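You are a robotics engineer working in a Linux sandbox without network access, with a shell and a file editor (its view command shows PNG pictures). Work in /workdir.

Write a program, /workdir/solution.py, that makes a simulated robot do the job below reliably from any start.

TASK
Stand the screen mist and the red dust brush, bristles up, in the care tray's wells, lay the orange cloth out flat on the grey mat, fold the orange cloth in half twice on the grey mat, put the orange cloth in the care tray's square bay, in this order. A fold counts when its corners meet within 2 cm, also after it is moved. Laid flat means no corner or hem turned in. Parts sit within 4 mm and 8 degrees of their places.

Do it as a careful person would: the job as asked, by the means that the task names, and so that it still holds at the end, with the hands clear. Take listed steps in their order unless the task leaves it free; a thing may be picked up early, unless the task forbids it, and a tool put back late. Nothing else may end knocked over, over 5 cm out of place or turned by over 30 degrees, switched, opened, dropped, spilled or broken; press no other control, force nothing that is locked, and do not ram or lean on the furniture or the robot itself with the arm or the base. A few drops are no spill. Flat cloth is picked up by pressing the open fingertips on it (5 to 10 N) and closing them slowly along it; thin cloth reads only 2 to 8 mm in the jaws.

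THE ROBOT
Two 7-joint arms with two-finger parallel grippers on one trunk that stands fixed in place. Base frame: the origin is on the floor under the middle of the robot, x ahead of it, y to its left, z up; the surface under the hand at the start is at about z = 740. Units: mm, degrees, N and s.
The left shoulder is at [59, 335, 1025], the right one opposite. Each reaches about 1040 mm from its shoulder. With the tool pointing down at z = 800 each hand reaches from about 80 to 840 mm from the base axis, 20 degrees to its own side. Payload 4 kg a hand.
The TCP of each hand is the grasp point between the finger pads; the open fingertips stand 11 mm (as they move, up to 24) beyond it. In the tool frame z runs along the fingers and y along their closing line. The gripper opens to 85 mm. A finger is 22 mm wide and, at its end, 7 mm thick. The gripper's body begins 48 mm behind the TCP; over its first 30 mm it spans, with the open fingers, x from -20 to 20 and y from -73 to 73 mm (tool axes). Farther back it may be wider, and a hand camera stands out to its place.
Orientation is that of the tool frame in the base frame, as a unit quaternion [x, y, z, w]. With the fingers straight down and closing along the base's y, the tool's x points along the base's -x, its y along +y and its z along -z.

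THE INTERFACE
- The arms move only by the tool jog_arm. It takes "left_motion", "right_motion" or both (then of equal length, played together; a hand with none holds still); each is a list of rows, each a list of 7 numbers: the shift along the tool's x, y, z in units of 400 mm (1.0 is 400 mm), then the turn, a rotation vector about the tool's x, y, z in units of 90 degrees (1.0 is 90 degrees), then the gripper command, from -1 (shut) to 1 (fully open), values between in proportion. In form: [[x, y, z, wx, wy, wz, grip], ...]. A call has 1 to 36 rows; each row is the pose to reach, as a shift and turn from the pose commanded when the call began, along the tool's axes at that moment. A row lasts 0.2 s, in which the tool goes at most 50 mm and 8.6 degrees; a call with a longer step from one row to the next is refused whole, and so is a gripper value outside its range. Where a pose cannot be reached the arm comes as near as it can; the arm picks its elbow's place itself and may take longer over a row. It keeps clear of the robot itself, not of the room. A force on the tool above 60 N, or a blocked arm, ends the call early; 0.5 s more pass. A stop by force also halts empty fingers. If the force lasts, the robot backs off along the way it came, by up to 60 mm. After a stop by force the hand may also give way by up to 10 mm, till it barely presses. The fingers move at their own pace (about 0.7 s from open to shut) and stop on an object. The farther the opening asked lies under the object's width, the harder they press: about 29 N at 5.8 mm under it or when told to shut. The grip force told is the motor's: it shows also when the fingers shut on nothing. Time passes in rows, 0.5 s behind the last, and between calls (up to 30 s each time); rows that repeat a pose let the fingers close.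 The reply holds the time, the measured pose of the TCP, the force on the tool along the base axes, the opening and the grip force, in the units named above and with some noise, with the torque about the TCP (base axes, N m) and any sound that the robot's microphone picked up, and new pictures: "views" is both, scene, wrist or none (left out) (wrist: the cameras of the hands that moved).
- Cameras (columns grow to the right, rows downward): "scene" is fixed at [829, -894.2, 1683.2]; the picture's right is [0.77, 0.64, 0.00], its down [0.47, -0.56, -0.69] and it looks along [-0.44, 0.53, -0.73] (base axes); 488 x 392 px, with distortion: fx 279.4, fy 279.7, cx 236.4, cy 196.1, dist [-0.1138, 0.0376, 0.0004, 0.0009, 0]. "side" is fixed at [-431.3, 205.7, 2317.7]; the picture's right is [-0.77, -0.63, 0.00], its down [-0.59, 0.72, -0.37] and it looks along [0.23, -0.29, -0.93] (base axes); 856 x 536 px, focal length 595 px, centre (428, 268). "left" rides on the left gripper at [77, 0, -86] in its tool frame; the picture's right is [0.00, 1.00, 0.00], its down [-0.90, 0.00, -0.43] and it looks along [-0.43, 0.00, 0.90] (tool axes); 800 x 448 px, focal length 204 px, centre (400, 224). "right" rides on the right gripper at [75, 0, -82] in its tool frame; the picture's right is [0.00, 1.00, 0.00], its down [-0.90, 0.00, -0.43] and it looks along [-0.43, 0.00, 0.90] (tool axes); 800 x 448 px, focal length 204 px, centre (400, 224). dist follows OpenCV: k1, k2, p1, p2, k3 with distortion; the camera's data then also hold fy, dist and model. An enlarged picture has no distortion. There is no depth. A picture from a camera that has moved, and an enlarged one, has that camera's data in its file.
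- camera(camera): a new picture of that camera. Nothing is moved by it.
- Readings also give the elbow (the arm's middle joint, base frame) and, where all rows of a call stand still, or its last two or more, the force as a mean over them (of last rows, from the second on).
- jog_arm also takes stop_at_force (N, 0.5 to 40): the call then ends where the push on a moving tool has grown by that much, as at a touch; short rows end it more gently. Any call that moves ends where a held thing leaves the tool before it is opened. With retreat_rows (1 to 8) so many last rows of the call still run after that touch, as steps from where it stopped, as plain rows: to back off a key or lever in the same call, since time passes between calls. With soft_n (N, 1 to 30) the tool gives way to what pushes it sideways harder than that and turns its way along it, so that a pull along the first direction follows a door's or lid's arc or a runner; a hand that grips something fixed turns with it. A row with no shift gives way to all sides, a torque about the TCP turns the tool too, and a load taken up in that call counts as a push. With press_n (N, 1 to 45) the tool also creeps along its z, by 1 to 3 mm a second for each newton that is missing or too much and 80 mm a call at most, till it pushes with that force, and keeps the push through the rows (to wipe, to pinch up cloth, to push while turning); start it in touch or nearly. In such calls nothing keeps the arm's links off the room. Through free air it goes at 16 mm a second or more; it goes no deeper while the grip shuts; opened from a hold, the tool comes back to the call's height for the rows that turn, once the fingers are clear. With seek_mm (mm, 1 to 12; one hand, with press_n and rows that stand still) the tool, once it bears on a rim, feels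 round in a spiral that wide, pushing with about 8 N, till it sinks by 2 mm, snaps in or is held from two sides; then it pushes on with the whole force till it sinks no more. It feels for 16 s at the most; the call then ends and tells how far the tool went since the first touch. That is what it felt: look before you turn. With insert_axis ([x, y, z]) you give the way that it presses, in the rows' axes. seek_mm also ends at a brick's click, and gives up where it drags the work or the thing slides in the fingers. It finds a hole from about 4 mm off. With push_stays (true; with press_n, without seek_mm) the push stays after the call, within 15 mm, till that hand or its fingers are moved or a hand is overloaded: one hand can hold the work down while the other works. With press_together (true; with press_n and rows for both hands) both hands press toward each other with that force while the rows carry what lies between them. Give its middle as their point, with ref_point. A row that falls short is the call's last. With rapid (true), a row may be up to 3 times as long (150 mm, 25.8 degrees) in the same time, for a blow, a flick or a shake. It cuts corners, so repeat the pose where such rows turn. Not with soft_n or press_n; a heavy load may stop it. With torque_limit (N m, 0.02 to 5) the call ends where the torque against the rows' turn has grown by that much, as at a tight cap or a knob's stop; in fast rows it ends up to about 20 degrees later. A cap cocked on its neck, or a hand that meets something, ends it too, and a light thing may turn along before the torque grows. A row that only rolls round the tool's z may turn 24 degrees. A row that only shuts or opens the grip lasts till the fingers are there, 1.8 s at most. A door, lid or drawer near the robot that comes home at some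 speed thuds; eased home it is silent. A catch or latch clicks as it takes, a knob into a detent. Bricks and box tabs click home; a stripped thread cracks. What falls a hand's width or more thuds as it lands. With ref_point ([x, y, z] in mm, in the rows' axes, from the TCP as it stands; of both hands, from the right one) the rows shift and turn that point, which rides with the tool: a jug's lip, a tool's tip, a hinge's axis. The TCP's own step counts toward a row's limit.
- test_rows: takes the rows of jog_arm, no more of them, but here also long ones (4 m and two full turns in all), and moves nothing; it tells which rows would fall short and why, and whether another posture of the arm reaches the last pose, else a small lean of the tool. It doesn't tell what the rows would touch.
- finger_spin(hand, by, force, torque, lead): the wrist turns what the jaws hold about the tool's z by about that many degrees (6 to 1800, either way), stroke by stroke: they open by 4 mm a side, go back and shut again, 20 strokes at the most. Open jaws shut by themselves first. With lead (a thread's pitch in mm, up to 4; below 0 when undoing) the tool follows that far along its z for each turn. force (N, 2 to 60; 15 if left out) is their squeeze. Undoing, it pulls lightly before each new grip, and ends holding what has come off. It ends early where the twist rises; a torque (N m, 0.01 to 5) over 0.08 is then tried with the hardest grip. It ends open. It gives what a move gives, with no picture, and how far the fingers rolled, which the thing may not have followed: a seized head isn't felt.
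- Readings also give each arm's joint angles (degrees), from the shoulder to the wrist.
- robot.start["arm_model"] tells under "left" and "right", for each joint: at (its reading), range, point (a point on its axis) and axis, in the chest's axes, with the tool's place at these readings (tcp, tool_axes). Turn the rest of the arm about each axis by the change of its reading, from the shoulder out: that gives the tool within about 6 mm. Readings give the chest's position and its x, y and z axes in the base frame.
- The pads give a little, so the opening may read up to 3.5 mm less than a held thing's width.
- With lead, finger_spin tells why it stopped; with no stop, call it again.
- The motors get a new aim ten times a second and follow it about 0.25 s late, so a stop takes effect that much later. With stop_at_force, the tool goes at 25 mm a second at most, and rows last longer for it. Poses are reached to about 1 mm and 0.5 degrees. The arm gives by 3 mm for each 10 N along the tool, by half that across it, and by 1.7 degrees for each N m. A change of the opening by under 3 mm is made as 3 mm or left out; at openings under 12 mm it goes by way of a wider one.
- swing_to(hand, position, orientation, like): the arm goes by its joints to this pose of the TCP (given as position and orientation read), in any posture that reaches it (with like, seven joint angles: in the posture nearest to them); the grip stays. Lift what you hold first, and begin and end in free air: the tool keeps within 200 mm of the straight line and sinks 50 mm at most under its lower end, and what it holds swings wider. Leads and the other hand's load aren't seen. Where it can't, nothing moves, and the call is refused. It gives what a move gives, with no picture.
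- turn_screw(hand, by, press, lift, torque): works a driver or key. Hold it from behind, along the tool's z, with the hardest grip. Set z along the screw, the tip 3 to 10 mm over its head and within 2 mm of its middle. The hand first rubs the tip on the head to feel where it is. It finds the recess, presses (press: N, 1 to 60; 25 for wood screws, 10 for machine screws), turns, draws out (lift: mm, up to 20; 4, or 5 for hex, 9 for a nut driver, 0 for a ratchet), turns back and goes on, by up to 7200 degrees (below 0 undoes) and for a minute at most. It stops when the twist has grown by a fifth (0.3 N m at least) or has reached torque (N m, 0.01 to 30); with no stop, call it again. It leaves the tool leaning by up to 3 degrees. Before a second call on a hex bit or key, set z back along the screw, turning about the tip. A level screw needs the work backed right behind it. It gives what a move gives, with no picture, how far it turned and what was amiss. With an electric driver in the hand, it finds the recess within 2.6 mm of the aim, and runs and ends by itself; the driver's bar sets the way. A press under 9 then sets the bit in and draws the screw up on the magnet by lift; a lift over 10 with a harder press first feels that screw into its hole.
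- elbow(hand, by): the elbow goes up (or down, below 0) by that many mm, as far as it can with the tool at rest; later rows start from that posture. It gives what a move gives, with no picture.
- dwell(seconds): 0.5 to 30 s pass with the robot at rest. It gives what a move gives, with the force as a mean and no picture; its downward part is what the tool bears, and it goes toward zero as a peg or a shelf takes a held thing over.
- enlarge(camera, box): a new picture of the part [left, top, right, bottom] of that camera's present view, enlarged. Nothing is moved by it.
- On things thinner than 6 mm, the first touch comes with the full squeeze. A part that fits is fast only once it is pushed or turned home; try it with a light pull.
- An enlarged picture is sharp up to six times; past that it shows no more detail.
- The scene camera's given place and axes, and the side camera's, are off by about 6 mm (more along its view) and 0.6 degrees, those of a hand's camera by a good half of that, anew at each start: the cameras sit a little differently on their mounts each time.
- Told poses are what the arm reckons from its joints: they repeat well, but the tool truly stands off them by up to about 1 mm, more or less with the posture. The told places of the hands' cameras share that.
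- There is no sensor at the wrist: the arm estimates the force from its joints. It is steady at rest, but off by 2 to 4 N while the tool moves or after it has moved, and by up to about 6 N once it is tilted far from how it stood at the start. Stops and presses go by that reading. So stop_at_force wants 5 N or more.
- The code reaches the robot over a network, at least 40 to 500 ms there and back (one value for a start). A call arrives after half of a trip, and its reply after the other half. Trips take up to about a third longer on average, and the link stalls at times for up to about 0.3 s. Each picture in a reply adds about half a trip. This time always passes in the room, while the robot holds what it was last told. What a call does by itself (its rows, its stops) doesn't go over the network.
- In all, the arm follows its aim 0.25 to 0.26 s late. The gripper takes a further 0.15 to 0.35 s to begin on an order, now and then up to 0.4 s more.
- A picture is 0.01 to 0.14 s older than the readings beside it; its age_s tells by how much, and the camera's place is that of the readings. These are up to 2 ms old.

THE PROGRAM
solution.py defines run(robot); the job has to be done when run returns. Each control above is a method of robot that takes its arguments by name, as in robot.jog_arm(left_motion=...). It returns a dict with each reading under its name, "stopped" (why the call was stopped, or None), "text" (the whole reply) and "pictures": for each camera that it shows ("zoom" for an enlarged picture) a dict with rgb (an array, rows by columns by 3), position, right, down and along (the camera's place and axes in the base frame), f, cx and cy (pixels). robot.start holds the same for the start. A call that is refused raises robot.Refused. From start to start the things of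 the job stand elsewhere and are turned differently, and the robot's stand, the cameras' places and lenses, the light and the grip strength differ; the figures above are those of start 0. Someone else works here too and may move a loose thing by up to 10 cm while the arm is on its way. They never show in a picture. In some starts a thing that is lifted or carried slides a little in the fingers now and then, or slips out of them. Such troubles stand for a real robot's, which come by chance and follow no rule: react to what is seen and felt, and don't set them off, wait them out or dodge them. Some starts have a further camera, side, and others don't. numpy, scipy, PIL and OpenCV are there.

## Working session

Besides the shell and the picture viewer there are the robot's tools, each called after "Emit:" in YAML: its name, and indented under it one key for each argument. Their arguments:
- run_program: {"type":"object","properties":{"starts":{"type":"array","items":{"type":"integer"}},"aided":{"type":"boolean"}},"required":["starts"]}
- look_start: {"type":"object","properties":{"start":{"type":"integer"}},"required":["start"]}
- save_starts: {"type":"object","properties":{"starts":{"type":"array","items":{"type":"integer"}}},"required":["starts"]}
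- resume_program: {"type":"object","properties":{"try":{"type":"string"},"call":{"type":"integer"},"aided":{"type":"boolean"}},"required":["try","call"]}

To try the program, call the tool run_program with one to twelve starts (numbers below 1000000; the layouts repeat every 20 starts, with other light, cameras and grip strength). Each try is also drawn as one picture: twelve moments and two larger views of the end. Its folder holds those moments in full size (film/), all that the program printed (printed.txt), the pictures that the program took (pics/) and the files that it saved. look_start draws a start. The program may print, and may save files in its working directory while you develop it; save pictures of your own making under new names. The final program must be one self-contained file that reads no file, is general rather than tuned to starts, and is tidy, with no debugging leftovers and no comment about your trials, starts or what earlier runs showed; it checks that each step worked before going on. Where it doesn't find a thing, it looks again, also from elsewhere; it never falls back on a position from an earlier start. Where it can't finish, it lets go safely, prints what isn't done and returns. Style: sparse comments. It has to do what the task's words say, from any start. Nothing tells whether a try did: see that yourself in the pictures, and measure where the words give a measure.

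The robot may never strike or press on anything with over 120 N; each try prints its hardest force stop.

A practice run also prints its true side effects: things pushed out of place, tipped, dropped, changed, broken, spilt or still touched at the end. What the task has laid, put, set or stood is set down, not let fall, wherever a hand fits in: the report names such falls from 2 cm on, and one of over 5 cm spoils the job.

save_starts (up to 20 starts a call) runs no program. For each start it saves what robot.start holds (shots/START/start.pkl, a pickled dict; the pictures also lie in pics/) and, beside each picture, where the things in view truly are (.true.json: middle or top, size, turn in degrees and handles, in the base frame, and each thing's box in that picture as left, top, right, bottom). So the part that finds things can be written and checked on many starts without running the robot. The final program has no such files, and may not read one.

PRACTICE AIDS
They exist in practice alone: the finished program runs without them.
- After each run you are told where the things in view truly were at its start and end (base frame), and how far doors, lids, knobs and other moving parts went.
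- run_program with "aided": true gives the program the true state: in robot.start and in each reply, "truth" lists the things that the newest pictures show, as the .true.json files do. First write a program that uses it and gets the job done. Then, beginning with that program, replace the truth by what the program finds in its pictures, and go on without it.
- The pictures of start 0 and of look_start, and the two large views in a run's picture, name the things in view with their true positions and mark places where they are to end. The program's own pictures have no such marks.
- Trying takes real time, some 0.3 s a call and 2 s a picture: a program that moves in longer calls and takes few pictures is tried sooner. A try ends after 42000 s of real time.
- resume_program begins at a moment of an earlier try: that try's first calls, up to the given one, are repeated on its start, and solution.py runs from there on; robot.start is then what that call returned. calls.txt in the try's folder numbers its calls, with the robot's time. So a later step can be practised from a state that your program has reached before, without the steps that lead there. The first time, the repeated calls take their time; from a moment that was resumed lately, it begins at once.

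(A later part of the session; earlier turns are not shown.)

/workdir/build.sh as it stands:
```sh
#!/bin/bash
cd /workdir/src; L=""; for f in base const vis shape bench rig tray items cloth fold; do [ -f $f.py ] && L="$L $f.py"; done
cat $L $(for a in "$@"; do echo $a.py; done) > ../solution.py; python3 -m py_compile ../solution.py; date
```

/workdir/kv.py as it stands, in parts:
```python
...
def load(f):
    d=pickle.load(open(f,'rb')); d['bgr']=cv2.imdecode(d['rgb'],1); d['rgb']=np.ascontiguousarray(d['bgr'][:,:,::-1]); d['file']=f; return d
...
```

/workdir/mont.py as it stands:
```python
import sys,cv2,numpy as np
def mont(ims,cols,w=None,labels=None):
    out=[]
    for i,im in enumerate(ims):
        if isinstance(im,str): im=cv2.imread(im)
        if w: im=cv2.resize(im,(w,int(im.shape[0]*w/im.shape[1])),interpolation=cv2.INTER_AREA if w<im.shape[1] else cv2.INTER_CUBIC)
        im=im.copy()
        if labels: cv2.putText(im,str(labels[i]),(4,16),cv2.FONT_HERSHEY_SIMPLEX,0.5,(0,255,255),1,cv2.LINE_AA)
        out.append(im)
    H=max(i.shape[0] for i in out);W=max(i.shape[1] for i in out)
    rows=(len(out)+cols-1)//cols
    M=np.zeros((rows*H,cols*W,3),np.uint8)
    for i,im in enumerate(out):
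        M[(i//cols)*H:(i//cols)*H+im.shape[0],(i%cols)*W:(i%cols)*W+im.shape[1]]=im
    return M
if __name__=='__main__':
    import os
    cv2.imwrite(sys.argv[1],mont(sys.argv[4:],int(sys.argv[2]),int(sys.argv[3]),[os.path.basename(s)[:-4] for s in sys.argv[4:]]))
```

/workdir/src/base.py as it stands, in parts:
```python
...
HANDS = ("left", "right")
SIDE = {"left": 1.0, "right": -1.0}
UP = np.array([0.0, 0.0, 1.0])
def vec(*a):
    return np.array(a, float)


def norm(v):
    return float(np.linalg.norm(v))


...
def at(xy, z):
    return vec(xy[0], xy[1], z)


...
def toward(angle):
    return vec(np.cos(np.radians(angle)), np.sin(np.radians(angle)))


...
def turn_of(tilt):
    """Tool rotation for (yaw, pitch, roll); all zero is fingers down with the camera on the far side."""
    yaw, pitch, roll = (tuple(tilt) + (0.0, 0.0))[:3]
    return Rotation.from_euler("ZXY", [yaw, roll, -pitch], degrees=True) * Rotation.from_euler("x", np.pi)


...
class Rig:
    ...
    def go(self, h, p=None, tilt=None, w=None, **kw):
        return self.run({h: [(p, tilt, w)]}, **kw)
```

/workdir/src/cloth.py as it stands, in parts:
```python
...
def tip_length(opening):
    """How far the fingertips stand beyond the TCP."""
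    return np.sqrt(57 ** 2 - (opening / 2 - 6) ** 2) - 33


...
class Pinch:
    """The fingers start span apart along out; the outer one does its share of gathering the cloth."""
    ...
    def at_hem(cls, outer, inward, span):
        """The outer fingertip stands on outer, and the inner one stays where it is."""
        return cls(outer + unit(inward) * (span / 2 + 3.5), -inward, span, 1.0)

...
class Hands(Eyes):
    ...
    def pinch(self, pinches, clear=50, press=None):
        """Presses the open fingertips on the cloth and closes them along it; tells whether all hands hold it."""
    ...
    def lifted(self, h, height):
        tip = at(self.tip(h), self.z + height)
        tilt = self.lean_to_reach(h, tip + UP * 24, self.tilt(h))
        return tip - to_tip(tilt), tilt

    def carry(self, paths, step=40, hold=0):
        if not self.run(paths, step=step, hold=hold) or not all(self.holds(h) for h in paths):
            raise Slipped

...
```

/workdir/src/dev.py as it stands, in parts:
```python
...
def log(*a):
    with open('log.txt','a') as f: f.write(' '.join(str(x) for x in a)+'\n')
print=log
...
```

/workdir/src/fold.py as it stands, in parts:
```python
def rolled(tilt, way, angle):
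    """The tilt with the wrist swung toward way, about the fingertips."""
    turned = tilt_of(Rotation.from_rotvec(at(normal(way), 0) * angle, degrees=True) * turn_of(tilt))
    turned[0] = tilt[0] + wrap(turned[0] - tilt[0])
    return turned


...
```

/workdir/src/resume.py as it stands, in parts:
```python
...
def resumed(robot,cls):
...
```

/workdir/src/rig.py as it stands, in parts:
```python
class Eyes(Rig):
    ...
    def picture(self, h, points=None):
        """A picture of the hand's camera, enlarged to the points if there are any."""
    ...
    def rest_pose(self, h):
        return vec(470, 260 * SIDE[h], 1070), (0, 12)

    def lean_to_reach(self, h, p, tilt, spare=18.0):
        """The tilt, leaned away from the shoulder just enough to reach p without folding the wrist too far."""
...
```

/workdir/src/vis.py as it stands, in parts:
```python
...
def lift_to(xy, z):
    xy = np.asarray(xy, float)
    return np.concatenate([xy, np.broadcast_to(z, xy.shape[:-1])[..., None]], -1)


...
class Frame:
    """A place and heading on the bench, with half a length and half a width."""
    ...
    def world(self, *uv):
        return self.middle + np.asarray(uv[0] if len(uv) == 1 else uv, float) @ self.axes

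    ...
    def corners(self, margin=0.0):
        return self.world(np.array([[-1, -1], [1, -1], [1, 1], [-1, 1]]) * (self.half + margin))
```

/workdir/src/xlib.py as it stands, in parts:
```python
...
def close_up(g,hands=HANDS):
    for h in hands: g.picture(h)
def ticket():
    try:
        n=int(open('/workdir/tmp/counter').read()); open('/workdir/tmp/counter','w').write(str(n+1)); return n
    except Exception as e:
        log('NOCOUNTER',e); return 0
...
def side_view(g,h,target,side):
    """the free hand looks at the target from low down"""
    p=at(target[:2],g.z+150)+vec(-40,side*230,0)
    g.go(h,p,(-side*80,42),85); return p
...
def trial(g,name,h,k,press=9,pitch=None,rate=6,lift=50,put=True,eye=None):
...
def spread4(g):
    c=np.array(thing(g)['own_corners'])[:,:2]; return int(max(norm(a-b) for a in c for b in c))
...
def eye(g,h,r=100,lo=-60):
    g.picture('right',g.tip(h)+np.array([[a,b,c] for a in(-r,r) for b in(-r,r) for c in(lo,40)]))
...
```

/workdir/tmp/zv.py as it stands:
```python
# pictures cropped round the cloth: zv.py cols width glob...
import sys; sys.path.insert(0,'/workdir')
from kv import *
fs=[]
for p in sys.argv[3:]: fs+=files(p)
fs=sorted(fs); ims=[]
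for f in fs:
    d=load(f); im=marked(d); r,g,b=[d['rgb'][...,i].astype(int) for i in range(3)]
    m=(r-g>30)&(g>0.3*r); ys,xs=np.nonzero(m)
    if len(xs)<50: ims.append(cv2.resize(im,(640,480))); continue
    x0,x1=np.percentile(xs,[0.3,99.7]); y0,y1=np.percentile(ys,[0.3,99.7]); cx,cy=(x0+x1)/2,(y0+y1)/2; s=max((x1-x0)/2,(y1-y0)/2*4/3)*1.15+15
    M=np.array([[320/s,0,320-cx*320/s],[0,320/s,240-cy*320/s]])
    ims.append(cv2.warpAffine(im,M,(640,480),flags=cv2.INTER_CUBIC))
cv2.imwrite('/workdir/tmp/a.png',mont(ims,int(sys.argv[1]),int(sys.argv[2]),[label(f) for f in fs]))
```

View /workdir/tmp/a.png

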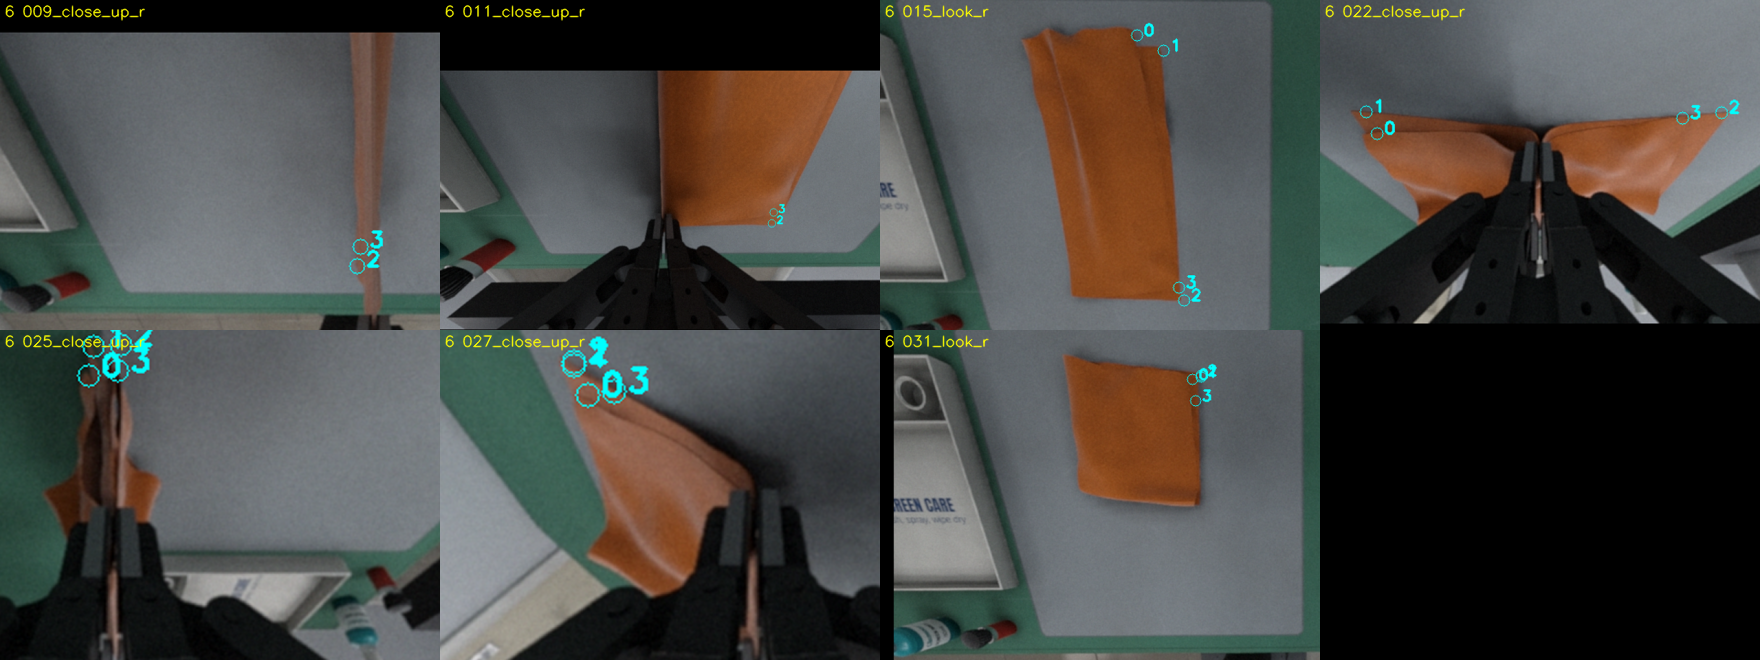

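```bash
cd /workdir && cat > src/exp13.py <<'EOF'

def stow(g,packet,bay,span,turn,roll,gap=8):
    along=packet.axes[0]
    k=Pinch.at_hem(packet.world(-packet.half[0]-gap,0),along,span); k.tilt=vec(packet.angle-90,0,0)
    g.go('right',*g.rest_pose('right'))
    if not g.pinch({'left':k}): return False
    close_up(g,['left'])
    hang=2*packet.half[0]+gap-span-4
    g.carry({'left':[g.lifted('left',hang+60)]},step=20); eye(g,'left',110,-150)
    way=toward(bay.angle+180+turn); tilt=vec(bay.angle-90+turn,0,0); h='left'; floor=g.z+4
    end=bay.middle+way*(hang-packet.half[0])
    def pose(back,height,share,opening=None):
        tip=at(end-way*back,floor+height); t=rolled(tilt,way,roll*share)
        return tip-turn_of(t).apply([0,0,tip_length(opening or 0)]),t,opening
    low=6+roll/5
    g.carry({h:[pose(hang+5,hang+60,0)]},step=30,hold=2); eye(g,'left',110,-150)
    g.carry({h:[pose(hang+5,hang+20,0),pose(hang-5,hang-5,0),pose(30,40,0.7),pose(12,low+8,1),pose(0,low,1)]},step=15)
    eye(g,'left',120,-20)
    rise=np.sin(np.radians(roll))/2
    g.run({h:[pose(-w/2,low+w*rise,1,w) for w in(10,20,30,40,50)]+[pose(-b,low+50*rise+up,1,50) for b,up in((25,0),(40,20),(45,60))]},step=12)
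    g.grips={}
    g.go(h,at(bay.middle-vec(60,0),g.z+260),(0,0),85)
    g.picture(h,lift_to(Frame(bay.middle,0,(120,120)).corners(),g.z))
    return True
def run(robot):
    g=resumed(robot,Folder); m=g.mat; n=ticket(); log('TICKET',n)
    bay=Frame((507,315),0,(95,95))
    span,turn,roll=[(50,0,30),(50,90,30),(36,0,0),(36,90,0)][n]
    stow(g,Frame((594,7),-5,(75,73)),bay,span,turn,roll); log('SPREAD',spread4(g))
EOF
echo 0 > tmp/counter; ./build.sh dev resume xlib exp13 guard
```

```text
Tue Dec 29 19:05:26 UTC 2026
```

Emit:
resume_program:
  try: "025_start6"
  call: 118
  aided: true

```text
start 6: the program ran to its end; ended at 286 s after 16 calls; force stops 0; side effects: none; picture: runs/026_start6/film.png
truly, at the start (base frame, mm): screen mist middle [343.0, 343.0, 785.0], turned -81.0 degrees; red dust brush middle [344.0, 250.0, 768.0], turned -147.0 degrees; orange cloth middle [411.0, -296.0, 762.0], its own corners [[423.0, -301.0, 741.0], [411.0, -393.0, 741.0], [399.0, -279.0, 807.0], [459.0, -199.0, 741.0]], 24% lying open; grey mat top [518.0, 5.0, 740.0], turned -90.0 degrees; care tray's square bay top [507.0, 315.0, 744.0], turned -90.0 degrees; care tray middle [538.0, 315.0, 755.0], turned -90.0 degrees; white charging lead middle [617.0, -360.0, 742.0]
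truly, at the end (base frame, mm): screen mist middle [343.0, 343.0, 785.0], turned -81.0 degrees; red dust brush middle [344.0, 250.0, 768.0], turned -147.0 degrees; orange cloth middle [516.0, 319.0, 755.0], its own corners [[579.0, 264.0, 748.0], [603.0, 271.0, 745.0], [586.0, 254.0, 745.0], [561.0, 262.0, 745.0]], 25% lying open; grey mat top [518.0, 5.0, 740.0], turned -90.0 degrees; care tray's square bay top [507.0, 315.0, 744.0], turned -90.0 degrees; care tray middle [538.0, 315.0, 755.0], turned -90.0 degrees; white charging lead middle [617.0, -360.0, 742.0]; small flat plug middle [716.0, -334.0, 744.0], turned -90.0 degrees; black charging lead middle [617.0, -484.0, 742.0]; wide plug middle [717.0, -386.0, 744.0], turned -90.0 degrees
```

```bash
cd /workdir && cut -c1-230 runs/026_start6/log.txt | tail -22; python3 tmp/zv.py 3 560 '026_start6/k*'
```

```text
resume keys ['stopped', 'text', 'time_s', 'left_position', 'left_orientation', 'left_contact_force', 'left_ft_torque', 'left_grip_width', 'left_grip_force', 'left_joint angles', 'left_elbow', 'right_position', 'right_orientation',
resumed 013_start6:102
TICKET 0
#1 257.4s/630 jog_ stow | r [470,-260,1070] [0,12,0] w85.1 F[-1,0,-3] C[[658,-61,744],[661,-71,742],[663,-71,741],[637,-61,741]] 0.26
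   PINCH left start [540, 12] out 175 span 50 share 1.0 tilt [-95.   0.   0.]
#2 260.6s/638 jog_ pinch<stow | l [539,11,810] [-95,0,0] w50.4 F[0,0,1] C[[658,-61,744],[661,-71,742],[663,-71,741],[637,-61,741]] 0.26
#3 261.8s/644 jog_ pinch<stow | l [540,12,764] [-95,0,0] w50.4 F[0,0,2] C[[658,-61,743],[661,-71,742],[663,-72,741],[637,-61,741]] 0.26
#4 263.4s/664 jog_ pinch<stow | l [542,12,762] [-95,0,1] w51.1 F[1,0,8] T0.23 r0.7 C[[658,-61,743],[661,-71,742],[663,-72,741],[637,-61,741]] 0.26
#5 266.4s/715 jog_ pinch<stow | l [562,8,767] [-95,0,0] w6.5 F[-8,0,10] T0.02 r-0.5 C[[659,-61,750],[663,-71,742],[664,-71,741],[637,-61,741]] 0.21
#6 268.1s/740 jog_ pinch<stow | l [564,10,782] [-95,0,0] w2.9 F[0,-2,1] C[[665,-61,745],[671,-70,741],[671,-70,741],[638,-62,741]] 0.22
>> pinch True
#7 Nones/742 came close_up<stow C[[665,-61,745],[671,-70,741],[671,-70,741],[638,-62,741]] 0.22
#8 270.6s/774 jog_ carry<stow | l [564,10,927] [-95,0,0] w2.3 F[1,1,-1] C[[589,-41,790],[581,-43,767],[559,-48,766],[558,-44,783]] 0.08
#9 Nones/776 enla eye<stow C[[584,-43,790],[577,-43,767],[553,-47,767],[554,-43,783]] 0.08
#10 273.9s/831 jog_ carry<stow | l [587,316,932] [-90,0,0] w2.3 F[0,-1,0] C[[612,263,795],[604,263,771],[578,257,771],[579,262,787]] 0.08
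#11 Nones/834 enla eye<stow C[[611,262,795],[602,262,771],[579,257,771],[580,261,787]] 0.08
#12 277.9s/914 jog_ carry<stow | l [466,315,776] [-90,0,30] w2.3 F[1,-4,4] C[[583,266,746],[603,272,745],[586,254,745],[561,262,745]] 0.22
#13 Nones/918 enla eye<stow C[[583,266,746],[603,272,745],[586,254,745],[561,262,745]] 0.22
#14 282.6s/967 jog_ stow | l [446,315,786] [-90,0,30] w50.4 F[1,-3,0] C[[579,264,748],[603,271,745],[586,254,745],[561,262,745]] 0.25 !! left hand out of reach,approached as far as the arm can: row 5 (row 5: joint 4 at its end (1 
#15 286.2s/982 jog_ stow | l [447,315,1001] [0,0,0] w85.1 F[-1,0,0] C[[579,264,748],[603,271,745],[586,254,745],[561,262,745]] 0.25
#16 Nones/984 enla stow C[[579,264,748],[603,271,745],[586,254,745],[561,262,745]] 0.25
SPREAD 42
```

View /workdir/tmp/a.png

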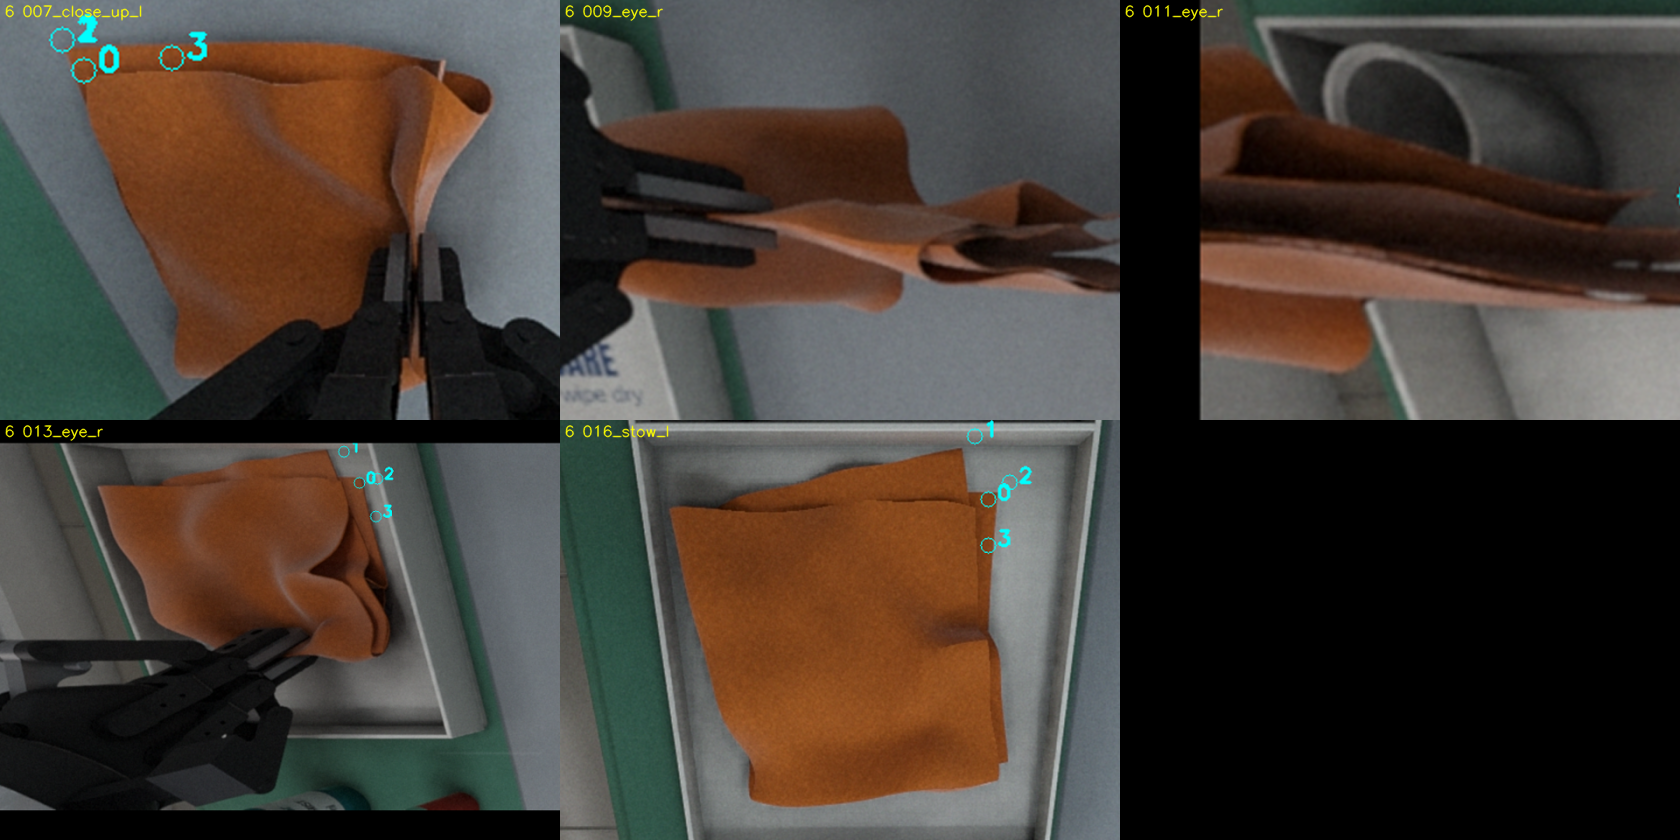

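```bash
cd /workdir && cat > src/exp13.py <<'EOF'

def lay_in(g,ends,tilts,way,hang,roll,floor):
    def pose(h,back,height,share,opening=None):
        tip=at(ends[h]-way*back,floor+height); t=g.lean_to_reach(h,tip+UP*24,rolled(tilts[h],way,roll*share),spare=12)
        return tip-turn_of(t).apply([0,0,tip_length(opening or 0)]),t,opening
    low=6+roll/5
    g.carry({h:[pose(h,hang+10,hang+60,0.3)] for h in ends},step=30,hold=2); close_up(g,['right'])
    g.carry({h:[pose(h,hang+10,hang+20,0.3),pose(h,hang-5,hang-5,0.3),pose(h,35,40,0.7),pose(h,15,low+8,1),pose(h,0,low,1)] for h in ends},step=15)
    close_up(g,['right'])
    rise=np.sin(np.radians(roll))/2
    g.run({h:[pose(h,-w/2,low+w*rise,1,w) for w in(10,20,30,40)]+[pose(h,-b,low+40*rise+up,1,40) for b,up in((20,0),(28,20),(28,60))] for h in ends},step=12)
    g.grips={}
def top(g,bay):
    g.run({'left':[(at(bay.middle-vec(60,0),g.z+260),(0,0),85)],'right':[g.rest_pose('right')]})
    g.picture('left',lift_to(Frame(bay.middle,0,(120,120)).corners(),g.z))
def by_corner(g,packet,bay,span,roll,gap=8):
    c=packet.world(packet.half*(1,-1)); out=toward(packet.angle-45)
    k=Pinch.at_hem(c+out*gap,-out,span); k.tilt=vec(packet.angle+45,0,0)
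    g.go('right',*g.rest_pose('right'))
    if not g.pinch({'left':k}): return False
    close_up(g,['left'])
    hang=norm(2*packet.half)+gap-span-4
    g.carry({'left':[g.lifted('left',hang+60)]},step=20); eye(g,'left',110,-190)
    way=toward(bay.angle-135)
    lay_in(g,{'left':bay.middle+way*(hang-norm(packet.half))},{'left':vec(bay.angle-45,0,0)},way,hang,roll,g.z+4)
def by_ends(g,packet,bay,span,roll,gap=6):
    along=packet.axes[0]; P={}
    for h,pitch in(('left',-14),('right',-24)):
        P[h]=Pinch.at_hem(packet.world(-packet.half[0]-gap,SIDE[h]*(packet.half[1]-11)),along,span); P[h].tilt=vec(packet.angle+90*SIDE[h],pitch,0)
    g.run({h:[(at(k.start+packet.axes[1]*SIDE[h]*70,g.z+200),k.tilt)] for h,k in P.items()})
    if not g.pinch(P): return False
    close_up(g,['right'])
    hang=2*packet.half[0]+gap-span-4
    g.carry({h:[g.lifted(h,hang+60)] for h in HANDS},step=20)
    L=norm(g.tip('left')-g.tip('right')); way=-bay.axes[0]
    lay_in(g,{h:bay.world(packet.half[0]-hang,SIDE[h]*L/2) for h in HANDS},{h:k.tilt+vec(bay.angle-packet.angle,0,0) for h,k in P.items()},way,hang,roll,g.z+4)
def run(robot):
    g=resumed(robot,Folder); m=g.mat; n=ticket(); log('TICKET',n)
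    bay=Frame((507,315),0,(95,95)); packet=Frame((594,7),-5,(75,73))
    f,span,roll=[(by_corner,72,30),(by_ends,38,30)][n]
    f(g,packet,bay,span,roll); top(g,bay); log('SPREAD',spread4(g))
EOF
echo 0 > tmp/counter; ./build.sh dev resume xlib exp13 guard
```

```text
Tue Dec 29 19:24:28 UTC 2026
```

Emit:
resume_program:
  try: "025_start6"
  call: 118
  aided: true

```text
start 6: the program ran to its end; ended at 286 s after 16 calls; force stops 0; side effects: none; picture: runs/027_start6/film.png
truly, at the start (base frame, mm): screen mist middle [343.0, 343.0, 785.0], turned -81.0 degrees; red dust brush middle [344.0, 250.0, 768.0], turned -147.0 degrees; orange cloth middle [411.0, -296.0, 762.0], its own corners [[423.0, -301.0, 741.0], [411.0, -393.0, 741.0], [399.0, -279.0, 807.0], [459.0, -199.0, 741.0]], 24% lying open; grey mat top [518.0, 5.0, 740.0], turned -90.0 degrees; care tray's square bay top [507.0, 315.0, 744.0], turned -90.0 degrees; care tray middle [538.0, 315.0, 755.0], turned -90.0 degrees; white charging lead middle [617.0, -360.0, 742.0]
truly, at the end (base frame, mm): screen mist middle [343.0, 343.0, 785.0], turned -81.0 degrees; red dust brush middle [344.0, 250.0, 768.0], turned -147.0 degrees; orange cloth middle [534.0, 339.0, 757.0], its own corners [[446.0, 267.0, 747.0], [474.0, 289.0, 744.0], [465.0, 367.0, 745.0], [478.0, 381.0, 745.0]], 30% lying open; grey mat top [518.0, 5.0, 740.0], turned -90.0 degrees; care tray's square bay top [507.0, 315.0, 744.0], turned -90.0 degrees; care tray middle [538.0, 315.0, 755.0], turned -90.0 degrees; white charging lead middle [617.0, -360.0, 742.0]; small flat plug middle [716.0, -334.0, 744.0], turned -90.0 degrees; black charging lead middle [617.0, -484.0, 742.0]; wide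 plug middle [717.0, -386.0, 744.0], turned -90.0 degrees
```

Emit:
resume_program:
  try: "025_start6"
  call: 118
  aided: true

```text
start 6: the program ran to its end; ended at 286 s after 15 calls; force stops 0; side effects: none; picture: runs/028_start6/film.png
truly, at the start (base frame, mm): screen mist middle [343.0, 343.0, 785.0], turned -81.0 degrees; red dust brush middle [344.0, 250.0, 768.0], turned -147.0 degrees; orange cloth middle [411.0, -296.0, 762.0], its own corners [[423.0, -301.0, 741.0], [411.0, -393.0, 741.0], [399.0, -279.0, 807.0], [459.0, -199.0, 741.0]], 24% lying open; grey mat top [518.0, 5.0, 740.0], turned -90.0 degrees; care tray's square bay top [507.0, 315.0, 744.0], turned -90.0 degrees; care tray middle [538.0, 315.0, 755.0], turned -90.0 degrees; white charging lead middle [617.0, -360.0, 742.0]
truly, at the end (base frame, mm): screen mist middle [343.0, 343.0, 785.0], turned -81.0 degrees; red dust brush middle [344.0, 250.0, 768.0], turned -147.0 degrees; orange cloth middle [519.0, 322.0, 756.0], its own corners [[578.0, 244.0, 745.0], [609.0, 288.0, 770.0], [591.0, 306.0, 745.0], [566.0, 259.0, 745.0]], 27% lying open; grey mat top [518.0, 5.0, 740.0], turned -90.0 degrees; care tray's square bay top [507.0, 315.0, 744.0], turned -90.0 degrees; care tray middle [538.0, 315.0, 755.0], turned -90.0 degrees; white charging lead middle [617.0, -360.0, 742.0]; small flat plug middle [716.0, -334.0, 744.0], turned -90.0 degrees; black charging lead middle [617.0, -484.0, 742.0]; wide plug middle [717.0, -386.0, 744.0], turned -90.0 degrees
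```

```bash
cd /workdir; for r in 027 028; do cut -c1-250 runs/${r}_start6/log.txt | tail -n +3 | grep -v "came\|enla"; done; python3 tmp/zv.py 5 380 '027_start6/k*' '028_start6/k*'
```

```text
TICKET 0
#1 257.7s/4 jog_ by_corner | r [470,-261,1070] [0,12,0] w85.1 F[-1,0,-2] C[[658,-61,744],[661,-71,742],[663,-71,741],[637,-61,741]] 0.26
   PINCH left start [642, -48] out -50 span 72 share 1.0 tilt [40.  0.  0.]
#2 260.3s/9 jog_ pinch<by_corner | l [641,-50,806] [40,0,0] w72.4 F[0,1,0] C[[658,-61,744],[661,-71,742],[663,-71,741],[637,-61,741]] 0.26
#3 261.4s/13 jog_ pinch<by_corner | l [642,-48,759] [40,0,0] w72.4 F[1,0,1] C[[658,-61,744],[661,-71,742],[663,-72,741],[637,-61,741]] 0.26
#4 263.1s/30 jog_ pinch<by_corner | l [642,-48,757] [40,0,0] w73.6 F[-1,1,9] T0.16 r0.4 C[[658,-61,746],[661,-71,742],[663,-71,741],[637,-61,741]] 0.26
#5 266.9s/81 jog_ pinch<by_corner | l [620,-22,767] [40,0,-1] w2.3 F[2,-1,9] T0.17 r-0.6 C[[628,-17,770],[622,-25,741],[656,-66,741],[637,-61,741]] 0.25
#6 268.1s/100 jog_ pinch<by_corner | l [619,-20,780] [40,0,0] w2.3 F[1,0,-1] C[[626,-15,783],[622,-25,750],[658,-67,741],[637,-61,741]] 0.25
>> pinch True
#8 271.0s/135 jog_ carry<by_corner | l [618,-20,965] [40,0,0] w2.3 F[1,-1,0] C[[625,-15,968],[622,-25,935],[668,-72,741],[637,-62,741]] 0.15
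#10 275.0s/196 jog_ carry<lay_in | l [585,393,970] [-45,0,9] w2.3 F[1,-2,1] C[[591,385,973],[583,393,939],[468,373,745],[478,381,745]] 0.18
#12 279.9s/292 jog_ carry<lay_in | l [473,282,776] [-45,0,30] w2.3 F[0,-1,-1] C[[478,273,779],[478,289,747],[465,367,745],[478,381,745]] 0.28
#14 283.0s/331 jog_ lay_in<by_corner | l [453,262,846] [-45,0,30] w39.6 F[1,-2,-2] C[[446,267,747],[474,289,744],[465,367,745],[478,381,745]] 0.3
#15 285.6s/342 jog_ top | l [447,315,1001] [0,0,0] w85.1 F[0,0,0] | r [470,-260,1070] [0,12,0] w85.1 F[-3,-2,-2] C[[446,267,747],[474,289,744],[465,367,745],[478,381,745]] 0.3
SPREAD 118
TICKET 1
#1 259.8s/8 jog_ by_ends | l [547,144,939] [85,-14,0] w85.1 F[0,-1,0] | r [524,-119,939] [-95,-24,0] w85.1 F[-1,0,-1] C[[658,-61,744],[661,-71,742],[663,-71,741],[637,-61,741]] 0.26
   PINCH left start [541, 74] out 175 span 38 share 1.0 tilt [ 85. -14.   0.]
   PINCH right start [530, -50] out 175 span 38 share 1.0 tilt [-95. -24.   0.]
#2 261.7s/12 jog_ pinch<by_ends | l [540,68,814] [85,-14,0] w38.0 F[1,0,1] | r [530,-48,815] [-95,-24,0] w38.0 F[-1,-1,1] C[[658,-61,744],[661,-71,742],[663,-71,741],[637,-61,741]] 0.26
#3 262.9s/20 jog_ pinch<by_ends | l [540,69,768] [85,-14,0] w38.0 F[0,-2,2] | r [531,-50,770] [-95,-24,0] w38.0 F[0,-1,-1] C[[658,-60,744],[661,-71,742],[663,-71,741],[637,-61,741]] 0.26
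#4 264.5s/37 jog_ pinch<by_ends | l [542,68,766] [85,-14,0] w38.9 F[1,1,8] T-0.27 r-0.5 | r [533,-48,768] [-95,-24,0] w38.9 F[0,-4,8] T0.24 r0.5 C[[658,-61,743],[661,-71,742],[663,-72,741],[637,-61,741]] 0.26
#5 267.1s/87 jog_ pinch<by_ends | l [558,64,768] [85,-14,0] w8.8 F[-6,1,10] T-0.07 r0.2 | r [549,-45,770] [-95,-25,0] w3.2 F[-5,2,10] T0.10 r-0.4 C[[655,-68,743],[663,-73,741],[663,-72,741],[637,-61,741]] 0.23
#6 268.8s/117 jog_ pinch<by_ends | l [559,66,784] [85,-14,0] w2.9 F[1,-1,-1] | r [549,-48,783] [-95,-24,0] w2.3 F[-2,-1,-2] C[[662,-73,743],[672,-72,742],[671,-71,741],[637,-61,740]] 0.24
>> pinch True
#8 271.2s/156 jog_ carry<by_ends | l [558,66,940] [85,-14,0] w2.9 F[0,0,0] | r [548,-48,940] [-95,-24,0] w2.3 F[-1,-2,-1] C[[576,-64,792],[571,-22,754],[551,-30,755],[540,-42,791]] 0.1
#9 274.4s/205 jog_ carry<lay_in | l [588,377,939] [90,-15,-9] w2.9 F[0,-8,1] | r [585,252,939] [-90,-24,9] w2.3 F[0,4,-1] C[[605,249,787],[612,298,751],[581,294,749],[581,260,783]] 0.09
#11 278.9s/268 jog_ carry<lay_in | l [456,380,778] [90,-14,-30] w2.9 F[3,-12,2] | r [458,247,777] [-90,-24,30] w2.3 F[-1,8,-2] C[[578,246,745],[612,288,771],[591,306,745],[565,260,745]] 0.24
#13 281.9s/291 jog_ lay_in<by_ends | l [430,383,844] [90,-13,-30] w40.9 F[1,-3,0] | r [433,238,841] [-90,-24,30] w40.0 F[-2,-3,-1] C[[578,244,745],[609,288,770],[591,306,745],[566,259,745]] 0.27
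#14 285.8s/301 jog_ top | l [448,315,1000] [0,0,0] w85.1 F[1,0,0] | r [472,-259,1071] [0,12,0] w40.0 F[-2,0,-2] C[[578,244,745],[609,288,770],[591,306,745],[566,259,745]] 0.27
SPREAD 63
```

View /workdir/tmp/a.png

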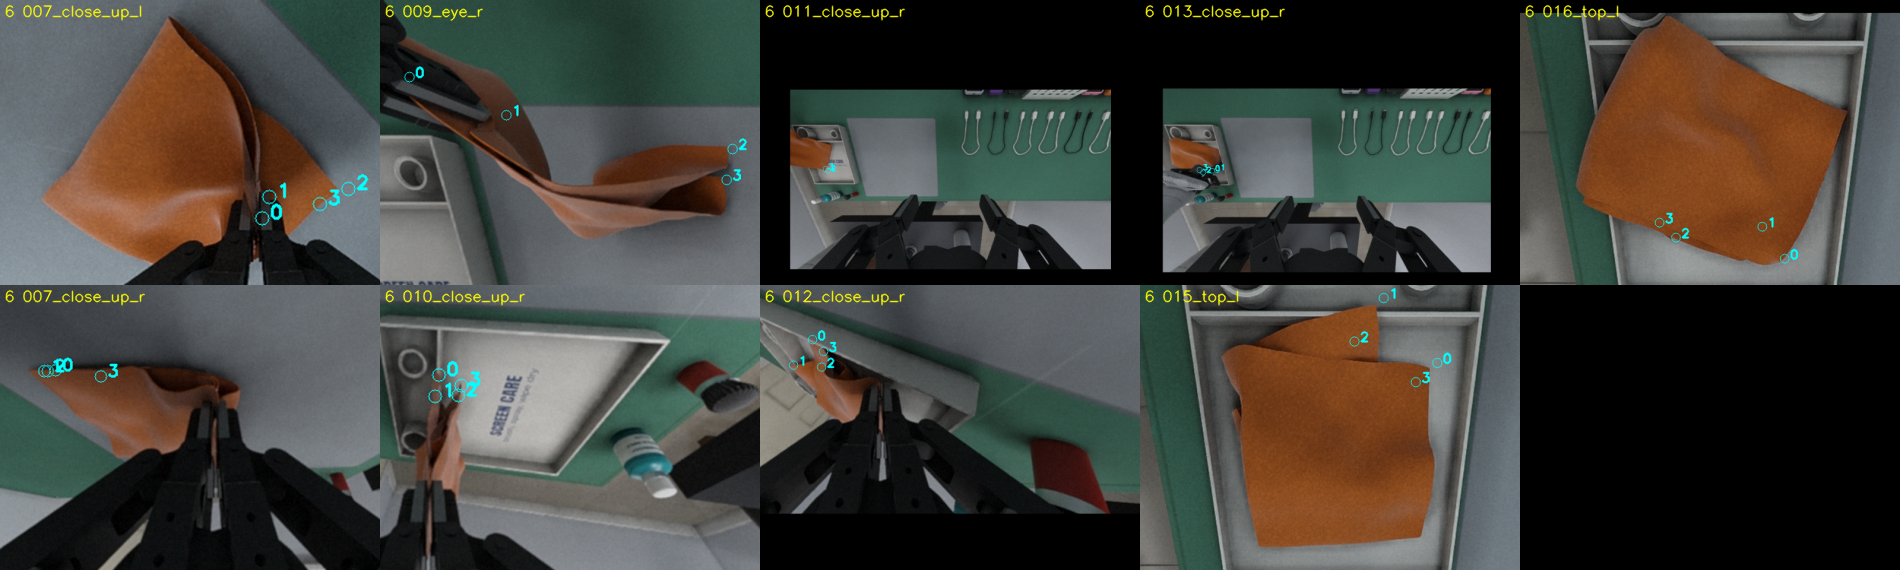

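```bash
cd /workdir && cat > src/exp13.py <<'EOF'

def run(robot):
    g=resumed(robot,Folder); m=g.mat; n=ticket(); log('TICKET',n)
    packet=Frame((594,7),-5,(75,73))
    k=Pinch(packet.world(5,-35),packet.axes[0],64,tilt=vec(packet.angle-90,0,0))
    side_view(g,'right',packet.world(0,-70),-1)
    trial(g,'p30','left',k,press=[30,18][n],lift=50,put=False,eye='right')
EOF
echo 0 > tmp/counter; ./build.sh dev resume xlib exp13 guard
```

```text
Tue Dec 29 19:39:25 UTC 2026
```

Emit:
resume_program:
  try: "025_start6"
  call: 118
  aided: true

```text
start 6: the program ran to its end; ended at 274 s after 8 calls; force stops 0; side effects: microfibre is still touched; picture: runs/029_start6/film.png
truly, at the start (base frame, mm): screen mist middle [343.0, 343.0, 785.0], turned -81.0 degrees; red dust brush middle [344.0, 250.0, 768.0], turned -147.0 degrees; orange cloth middle [411.0, -296.0, 762.0], its own corners [[423.0, -301.0, 741.0], [411.0, -393.0, 741.0], [399.0, -279.0, 807.0], [459.0, -199.0, 741.0]], 24% lying open; grey mat top [518.0, 5.0, 740.0], turned -90.0 degrees; care tray's square bay top [507.0, 315.0, 744.0], turned -90.0 degrees; care tray middle [538.0, 315.0, 755.0], turned -90.0 degrees; white charging lead middle [617.0, -360.0, 742.0]
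truly, at the end (base frame, mm): screen mist middle [343.0, 343.0, 785.0], turned -81.0 degrees; red dust brush middle [344.0, 250.0, 768.0], turned -147.0 degrees; orange cloth middle [594.0, 1.0, 751.0], its own corners [[610.0, -65.0, 744.0], [648.0, -74.0, 742.0], [663.0, -71.0, 741.0], [637.0, -61.0, 741.0]], 23% lying open; grey mat top [518.0, 5.0, 740.0], turned -90.0 degrees; care tray's square bay top [507.0, 315.0, 744.0], turned -90.0 degrees; white charging lead middle [617.0, -360.0, 742.0]; small flat plug middle [716.0, -334.0, 744.0], turned -90.0 degrees; wide plug middle [717.0, -386.0, 744.0], turned -90.0 degrees; black charging lead middle [617.0, -484.0, 742.0]; round pin plug middle [720.0, -458.0, 744.0], turned -90.0 degrees; wide plug middle [717.0, -510.0, 744.0], turned -90.0 degrees; silver phone middle [851.0, -355.0, 772.0], turned -90.0 degrees; purple phone middle [833.0, -440.0, 772.0], turned -90.0 degrees; care tray middle [538.0, 315.0, 755.0], turned -90.0 degrees; white charging lead middle [617.0, -608.0, 742.0]; small flat plug middle [716.0, -582.0, 744.0], turned -90.0 degrees
```

```bash
cd /workdir; for r in 029; do cut -c1-250 runs/${r}_start6/log.txt | tail -n +3 | grep -v "came\|enla"; done; python3 tmp/zv.py 2 800 '029_start6/k*'
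```

```text
TICKET 0
#1 260.0s/8 jog_ side_view | r [548,-292,890] [80,42,0] w85.1 F[0,-3,0] C[[658,-61,744],[661,-71,742],[663,-71,741],[637,-61,741]] 0.26
#2 263.3s/17 jog_ touch_down<trial | l [595,-29,807] [-95,0,0] w64.4 F[0,-1,0] C[[658,-61,744],[661,-71,742],[663,-71,741],[637,-61,741]] 0.26
#3 264.5s/22 jog_ touch_down<trial | l [596,-29,762] [-95,0,0] w64.4 F[0,0,1] C[[658,-61,743],[661,-71,742],[663,-71,741],[637,-61,741]] 0.26
#4 266.4s/51 jog_ touch_down<trial | l [598,-29,760] [-95,1,0] w66.4 F[-5,5,26] T-0.67 r0.1 C[[658,-61,746],[661,-71,745],[663,-72,741],[637,-61,740]] 0.26
#5 271.4s/137 jog_ trial | l [600,-33,767] [-95,1,1] w14.0 F[-2,1,30] T-0.39 r0.9 C[[636,-65,747],[655,-74,741],[662,-72,741],[637,-61,741]] 0.23
#6 273.2s/167 jog_ trial | l [596,-30,793] [-95,0,0] w11.5 F[0,0,-2] C[[610,-65,744],[648,-74,743],[663,-71,741],[637,-61,741]] 0.23
TRIAL p30 w 11.5 closed [[-22, -4], [-6, -3], [-1, -1], [0, 0]] lifted [[-48, -4, 0], [-13, -3, 1], [0, 0, 0], [0, 0, 0]]
```

View /workdir/tmp/a.png

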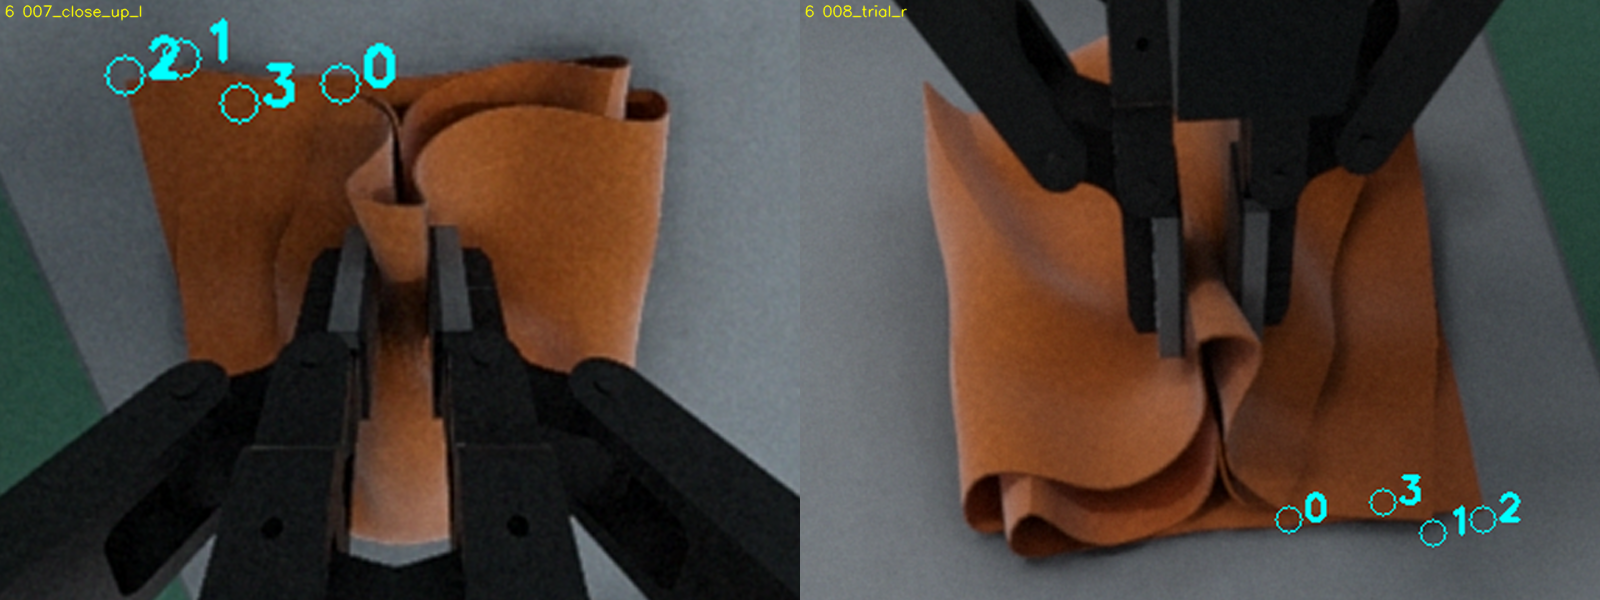

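```bash
cd /workdir && cat kv.py | head -40; cat > tmp/z2.py <<'EOF'
import sys; sys.path.insert(0,'/workdir')
from kv import *
a=load('runs/029_start6/k007_close_up_l.pkl'); b=load('runs/029_start6/k008_trial_r.pkl')
print(a['rgb'].shape,b['rgb'].shape,a['f'],b['f'])
def crop(d,x0,y0,x1,y1,s):
    im=cv2.resize(d['rgb'][y0:y1,x0:x1,::-1],None,fx=s,fy=s,interpolation=cv2.INTER_CUBIC)
    im=np.clip(im*1.5,0,255).astype(np.uint8)
    for x in range((x0//20+1)*20,x1,20): cv2.putText(im,str(x),(int((x-x0)*s),12),0,0.4,(255,255,0)); cv2.line(im,(int((x-x0)*s),0),(int((x-x0)*s),20),(255,255,0))
    for y in range((y0//20+1)*20,y1,20): cv2.putText(im,str(y),(0,int((y-y0)*s)),0,0.4,(255,255,0)); cv2.line(im,(0,int((y-y0)*s)),(30,int((y-y0)*s)),(255,255,0))
    return im
h,w=b['rgb'].shape[:2]
A=crop(a,330,170,530,330,4.5); B=crop(b,int(w*.25),int(h*.45),int(w*.75),int(h*.45)+int(w*.4),900/(w*.5))
H=max(A.shape[0],B.shape[0]); out=np.zeros((H,A.shape[1]+B.shape[1],3),np.uint8); out[:A.shape[0],:A.shape[1]]=A; out[:B.shape[0],A.shape[1]:]=B
cv2.imwrite('tmp/a.png',out)
EOF
python3 tmp/z2.py; grep -h "pinch<\|trial\|carry<" runs/*/log.txt | grep -o " w[0-9.]*" | sed 's/ w//' | awk '$1>3.3 && $1<25{print int($1)}' | sort -n | uniq -c | tr '\n' ';'
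```

```text
import pickle,glob,cv2,numpy as np,re,sys
from mont import mont
def load(f):
    d=pickle.load(open(f,'rb')); d['bgr']=cv2.imdecode(d['rgb'],1); d['rgb']=np.ascontiguousarray(d['bgr'][:,:,::-1]); d['file']=f; return d
def files(pat):
    return sorted(glob.glob('/workdir/runs/'+pat),key=lambda f:(int(re.search(r'runs/(\d+)',f)[1]),int(re.search(r'start(\d+)',f)[1]),f))
def proj(pic,P):
    d=np.asarray(P,float)-pic['position']
    return np.stack([pic['cx']+pic['f']*(d@pic['right'])/(d@pic['along']),pic['cy']+pic['f']*(d@pic['down'])/(d@pic['along'])],-1)
def truth(d,name='orange cloth'):
    for t in d['now'].get('truth') or []:
        if t['name']==name: return t
def marked(d):
    im=d['bgr'].copy(); t=truth(d)
    if t:
        for i,(u,v) in enumerate(proj(d,t['own_corners'])):
            if abs(u)<5000 and abs(v)<5000:
                cv2.circle(im,(int(u),int(v)),7,(255,255,0),1); cv2.putText(im,str(i),(int(u)+8,int(v)),0,0.6,(255,255,0),2)
    return im
def label(f): return re.search(r'start(\d+)',f)[1]+' '+f.split('/')[-1][1:-4]
if __name__=='__main__':
    fs=[]
    for p in sys.argv[3:]: fs+=files(p)
    if len(sys.argv)>4: fs=sorted(fs,key=lambda f:(int(re.search(r'runs/(\d+)',f)[1]),int(re.search(r'start(\d+)',f)[1]),f))
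    cv2.imwrite('/workdir/tmp/a.png',mont([marked(load(f)) for f in fs],int(sys.argv[1]),int(sys.argv[2]),[label(f) for f in fs]))
(448, 800, 3) (448, 800, 3) 204.5 614.9
     18 3;     31 4;     16 5;     21 6;     19 7;     11 8;      3 9;      4 10;      6 11;      8 12;     10 14;      1 24;
```

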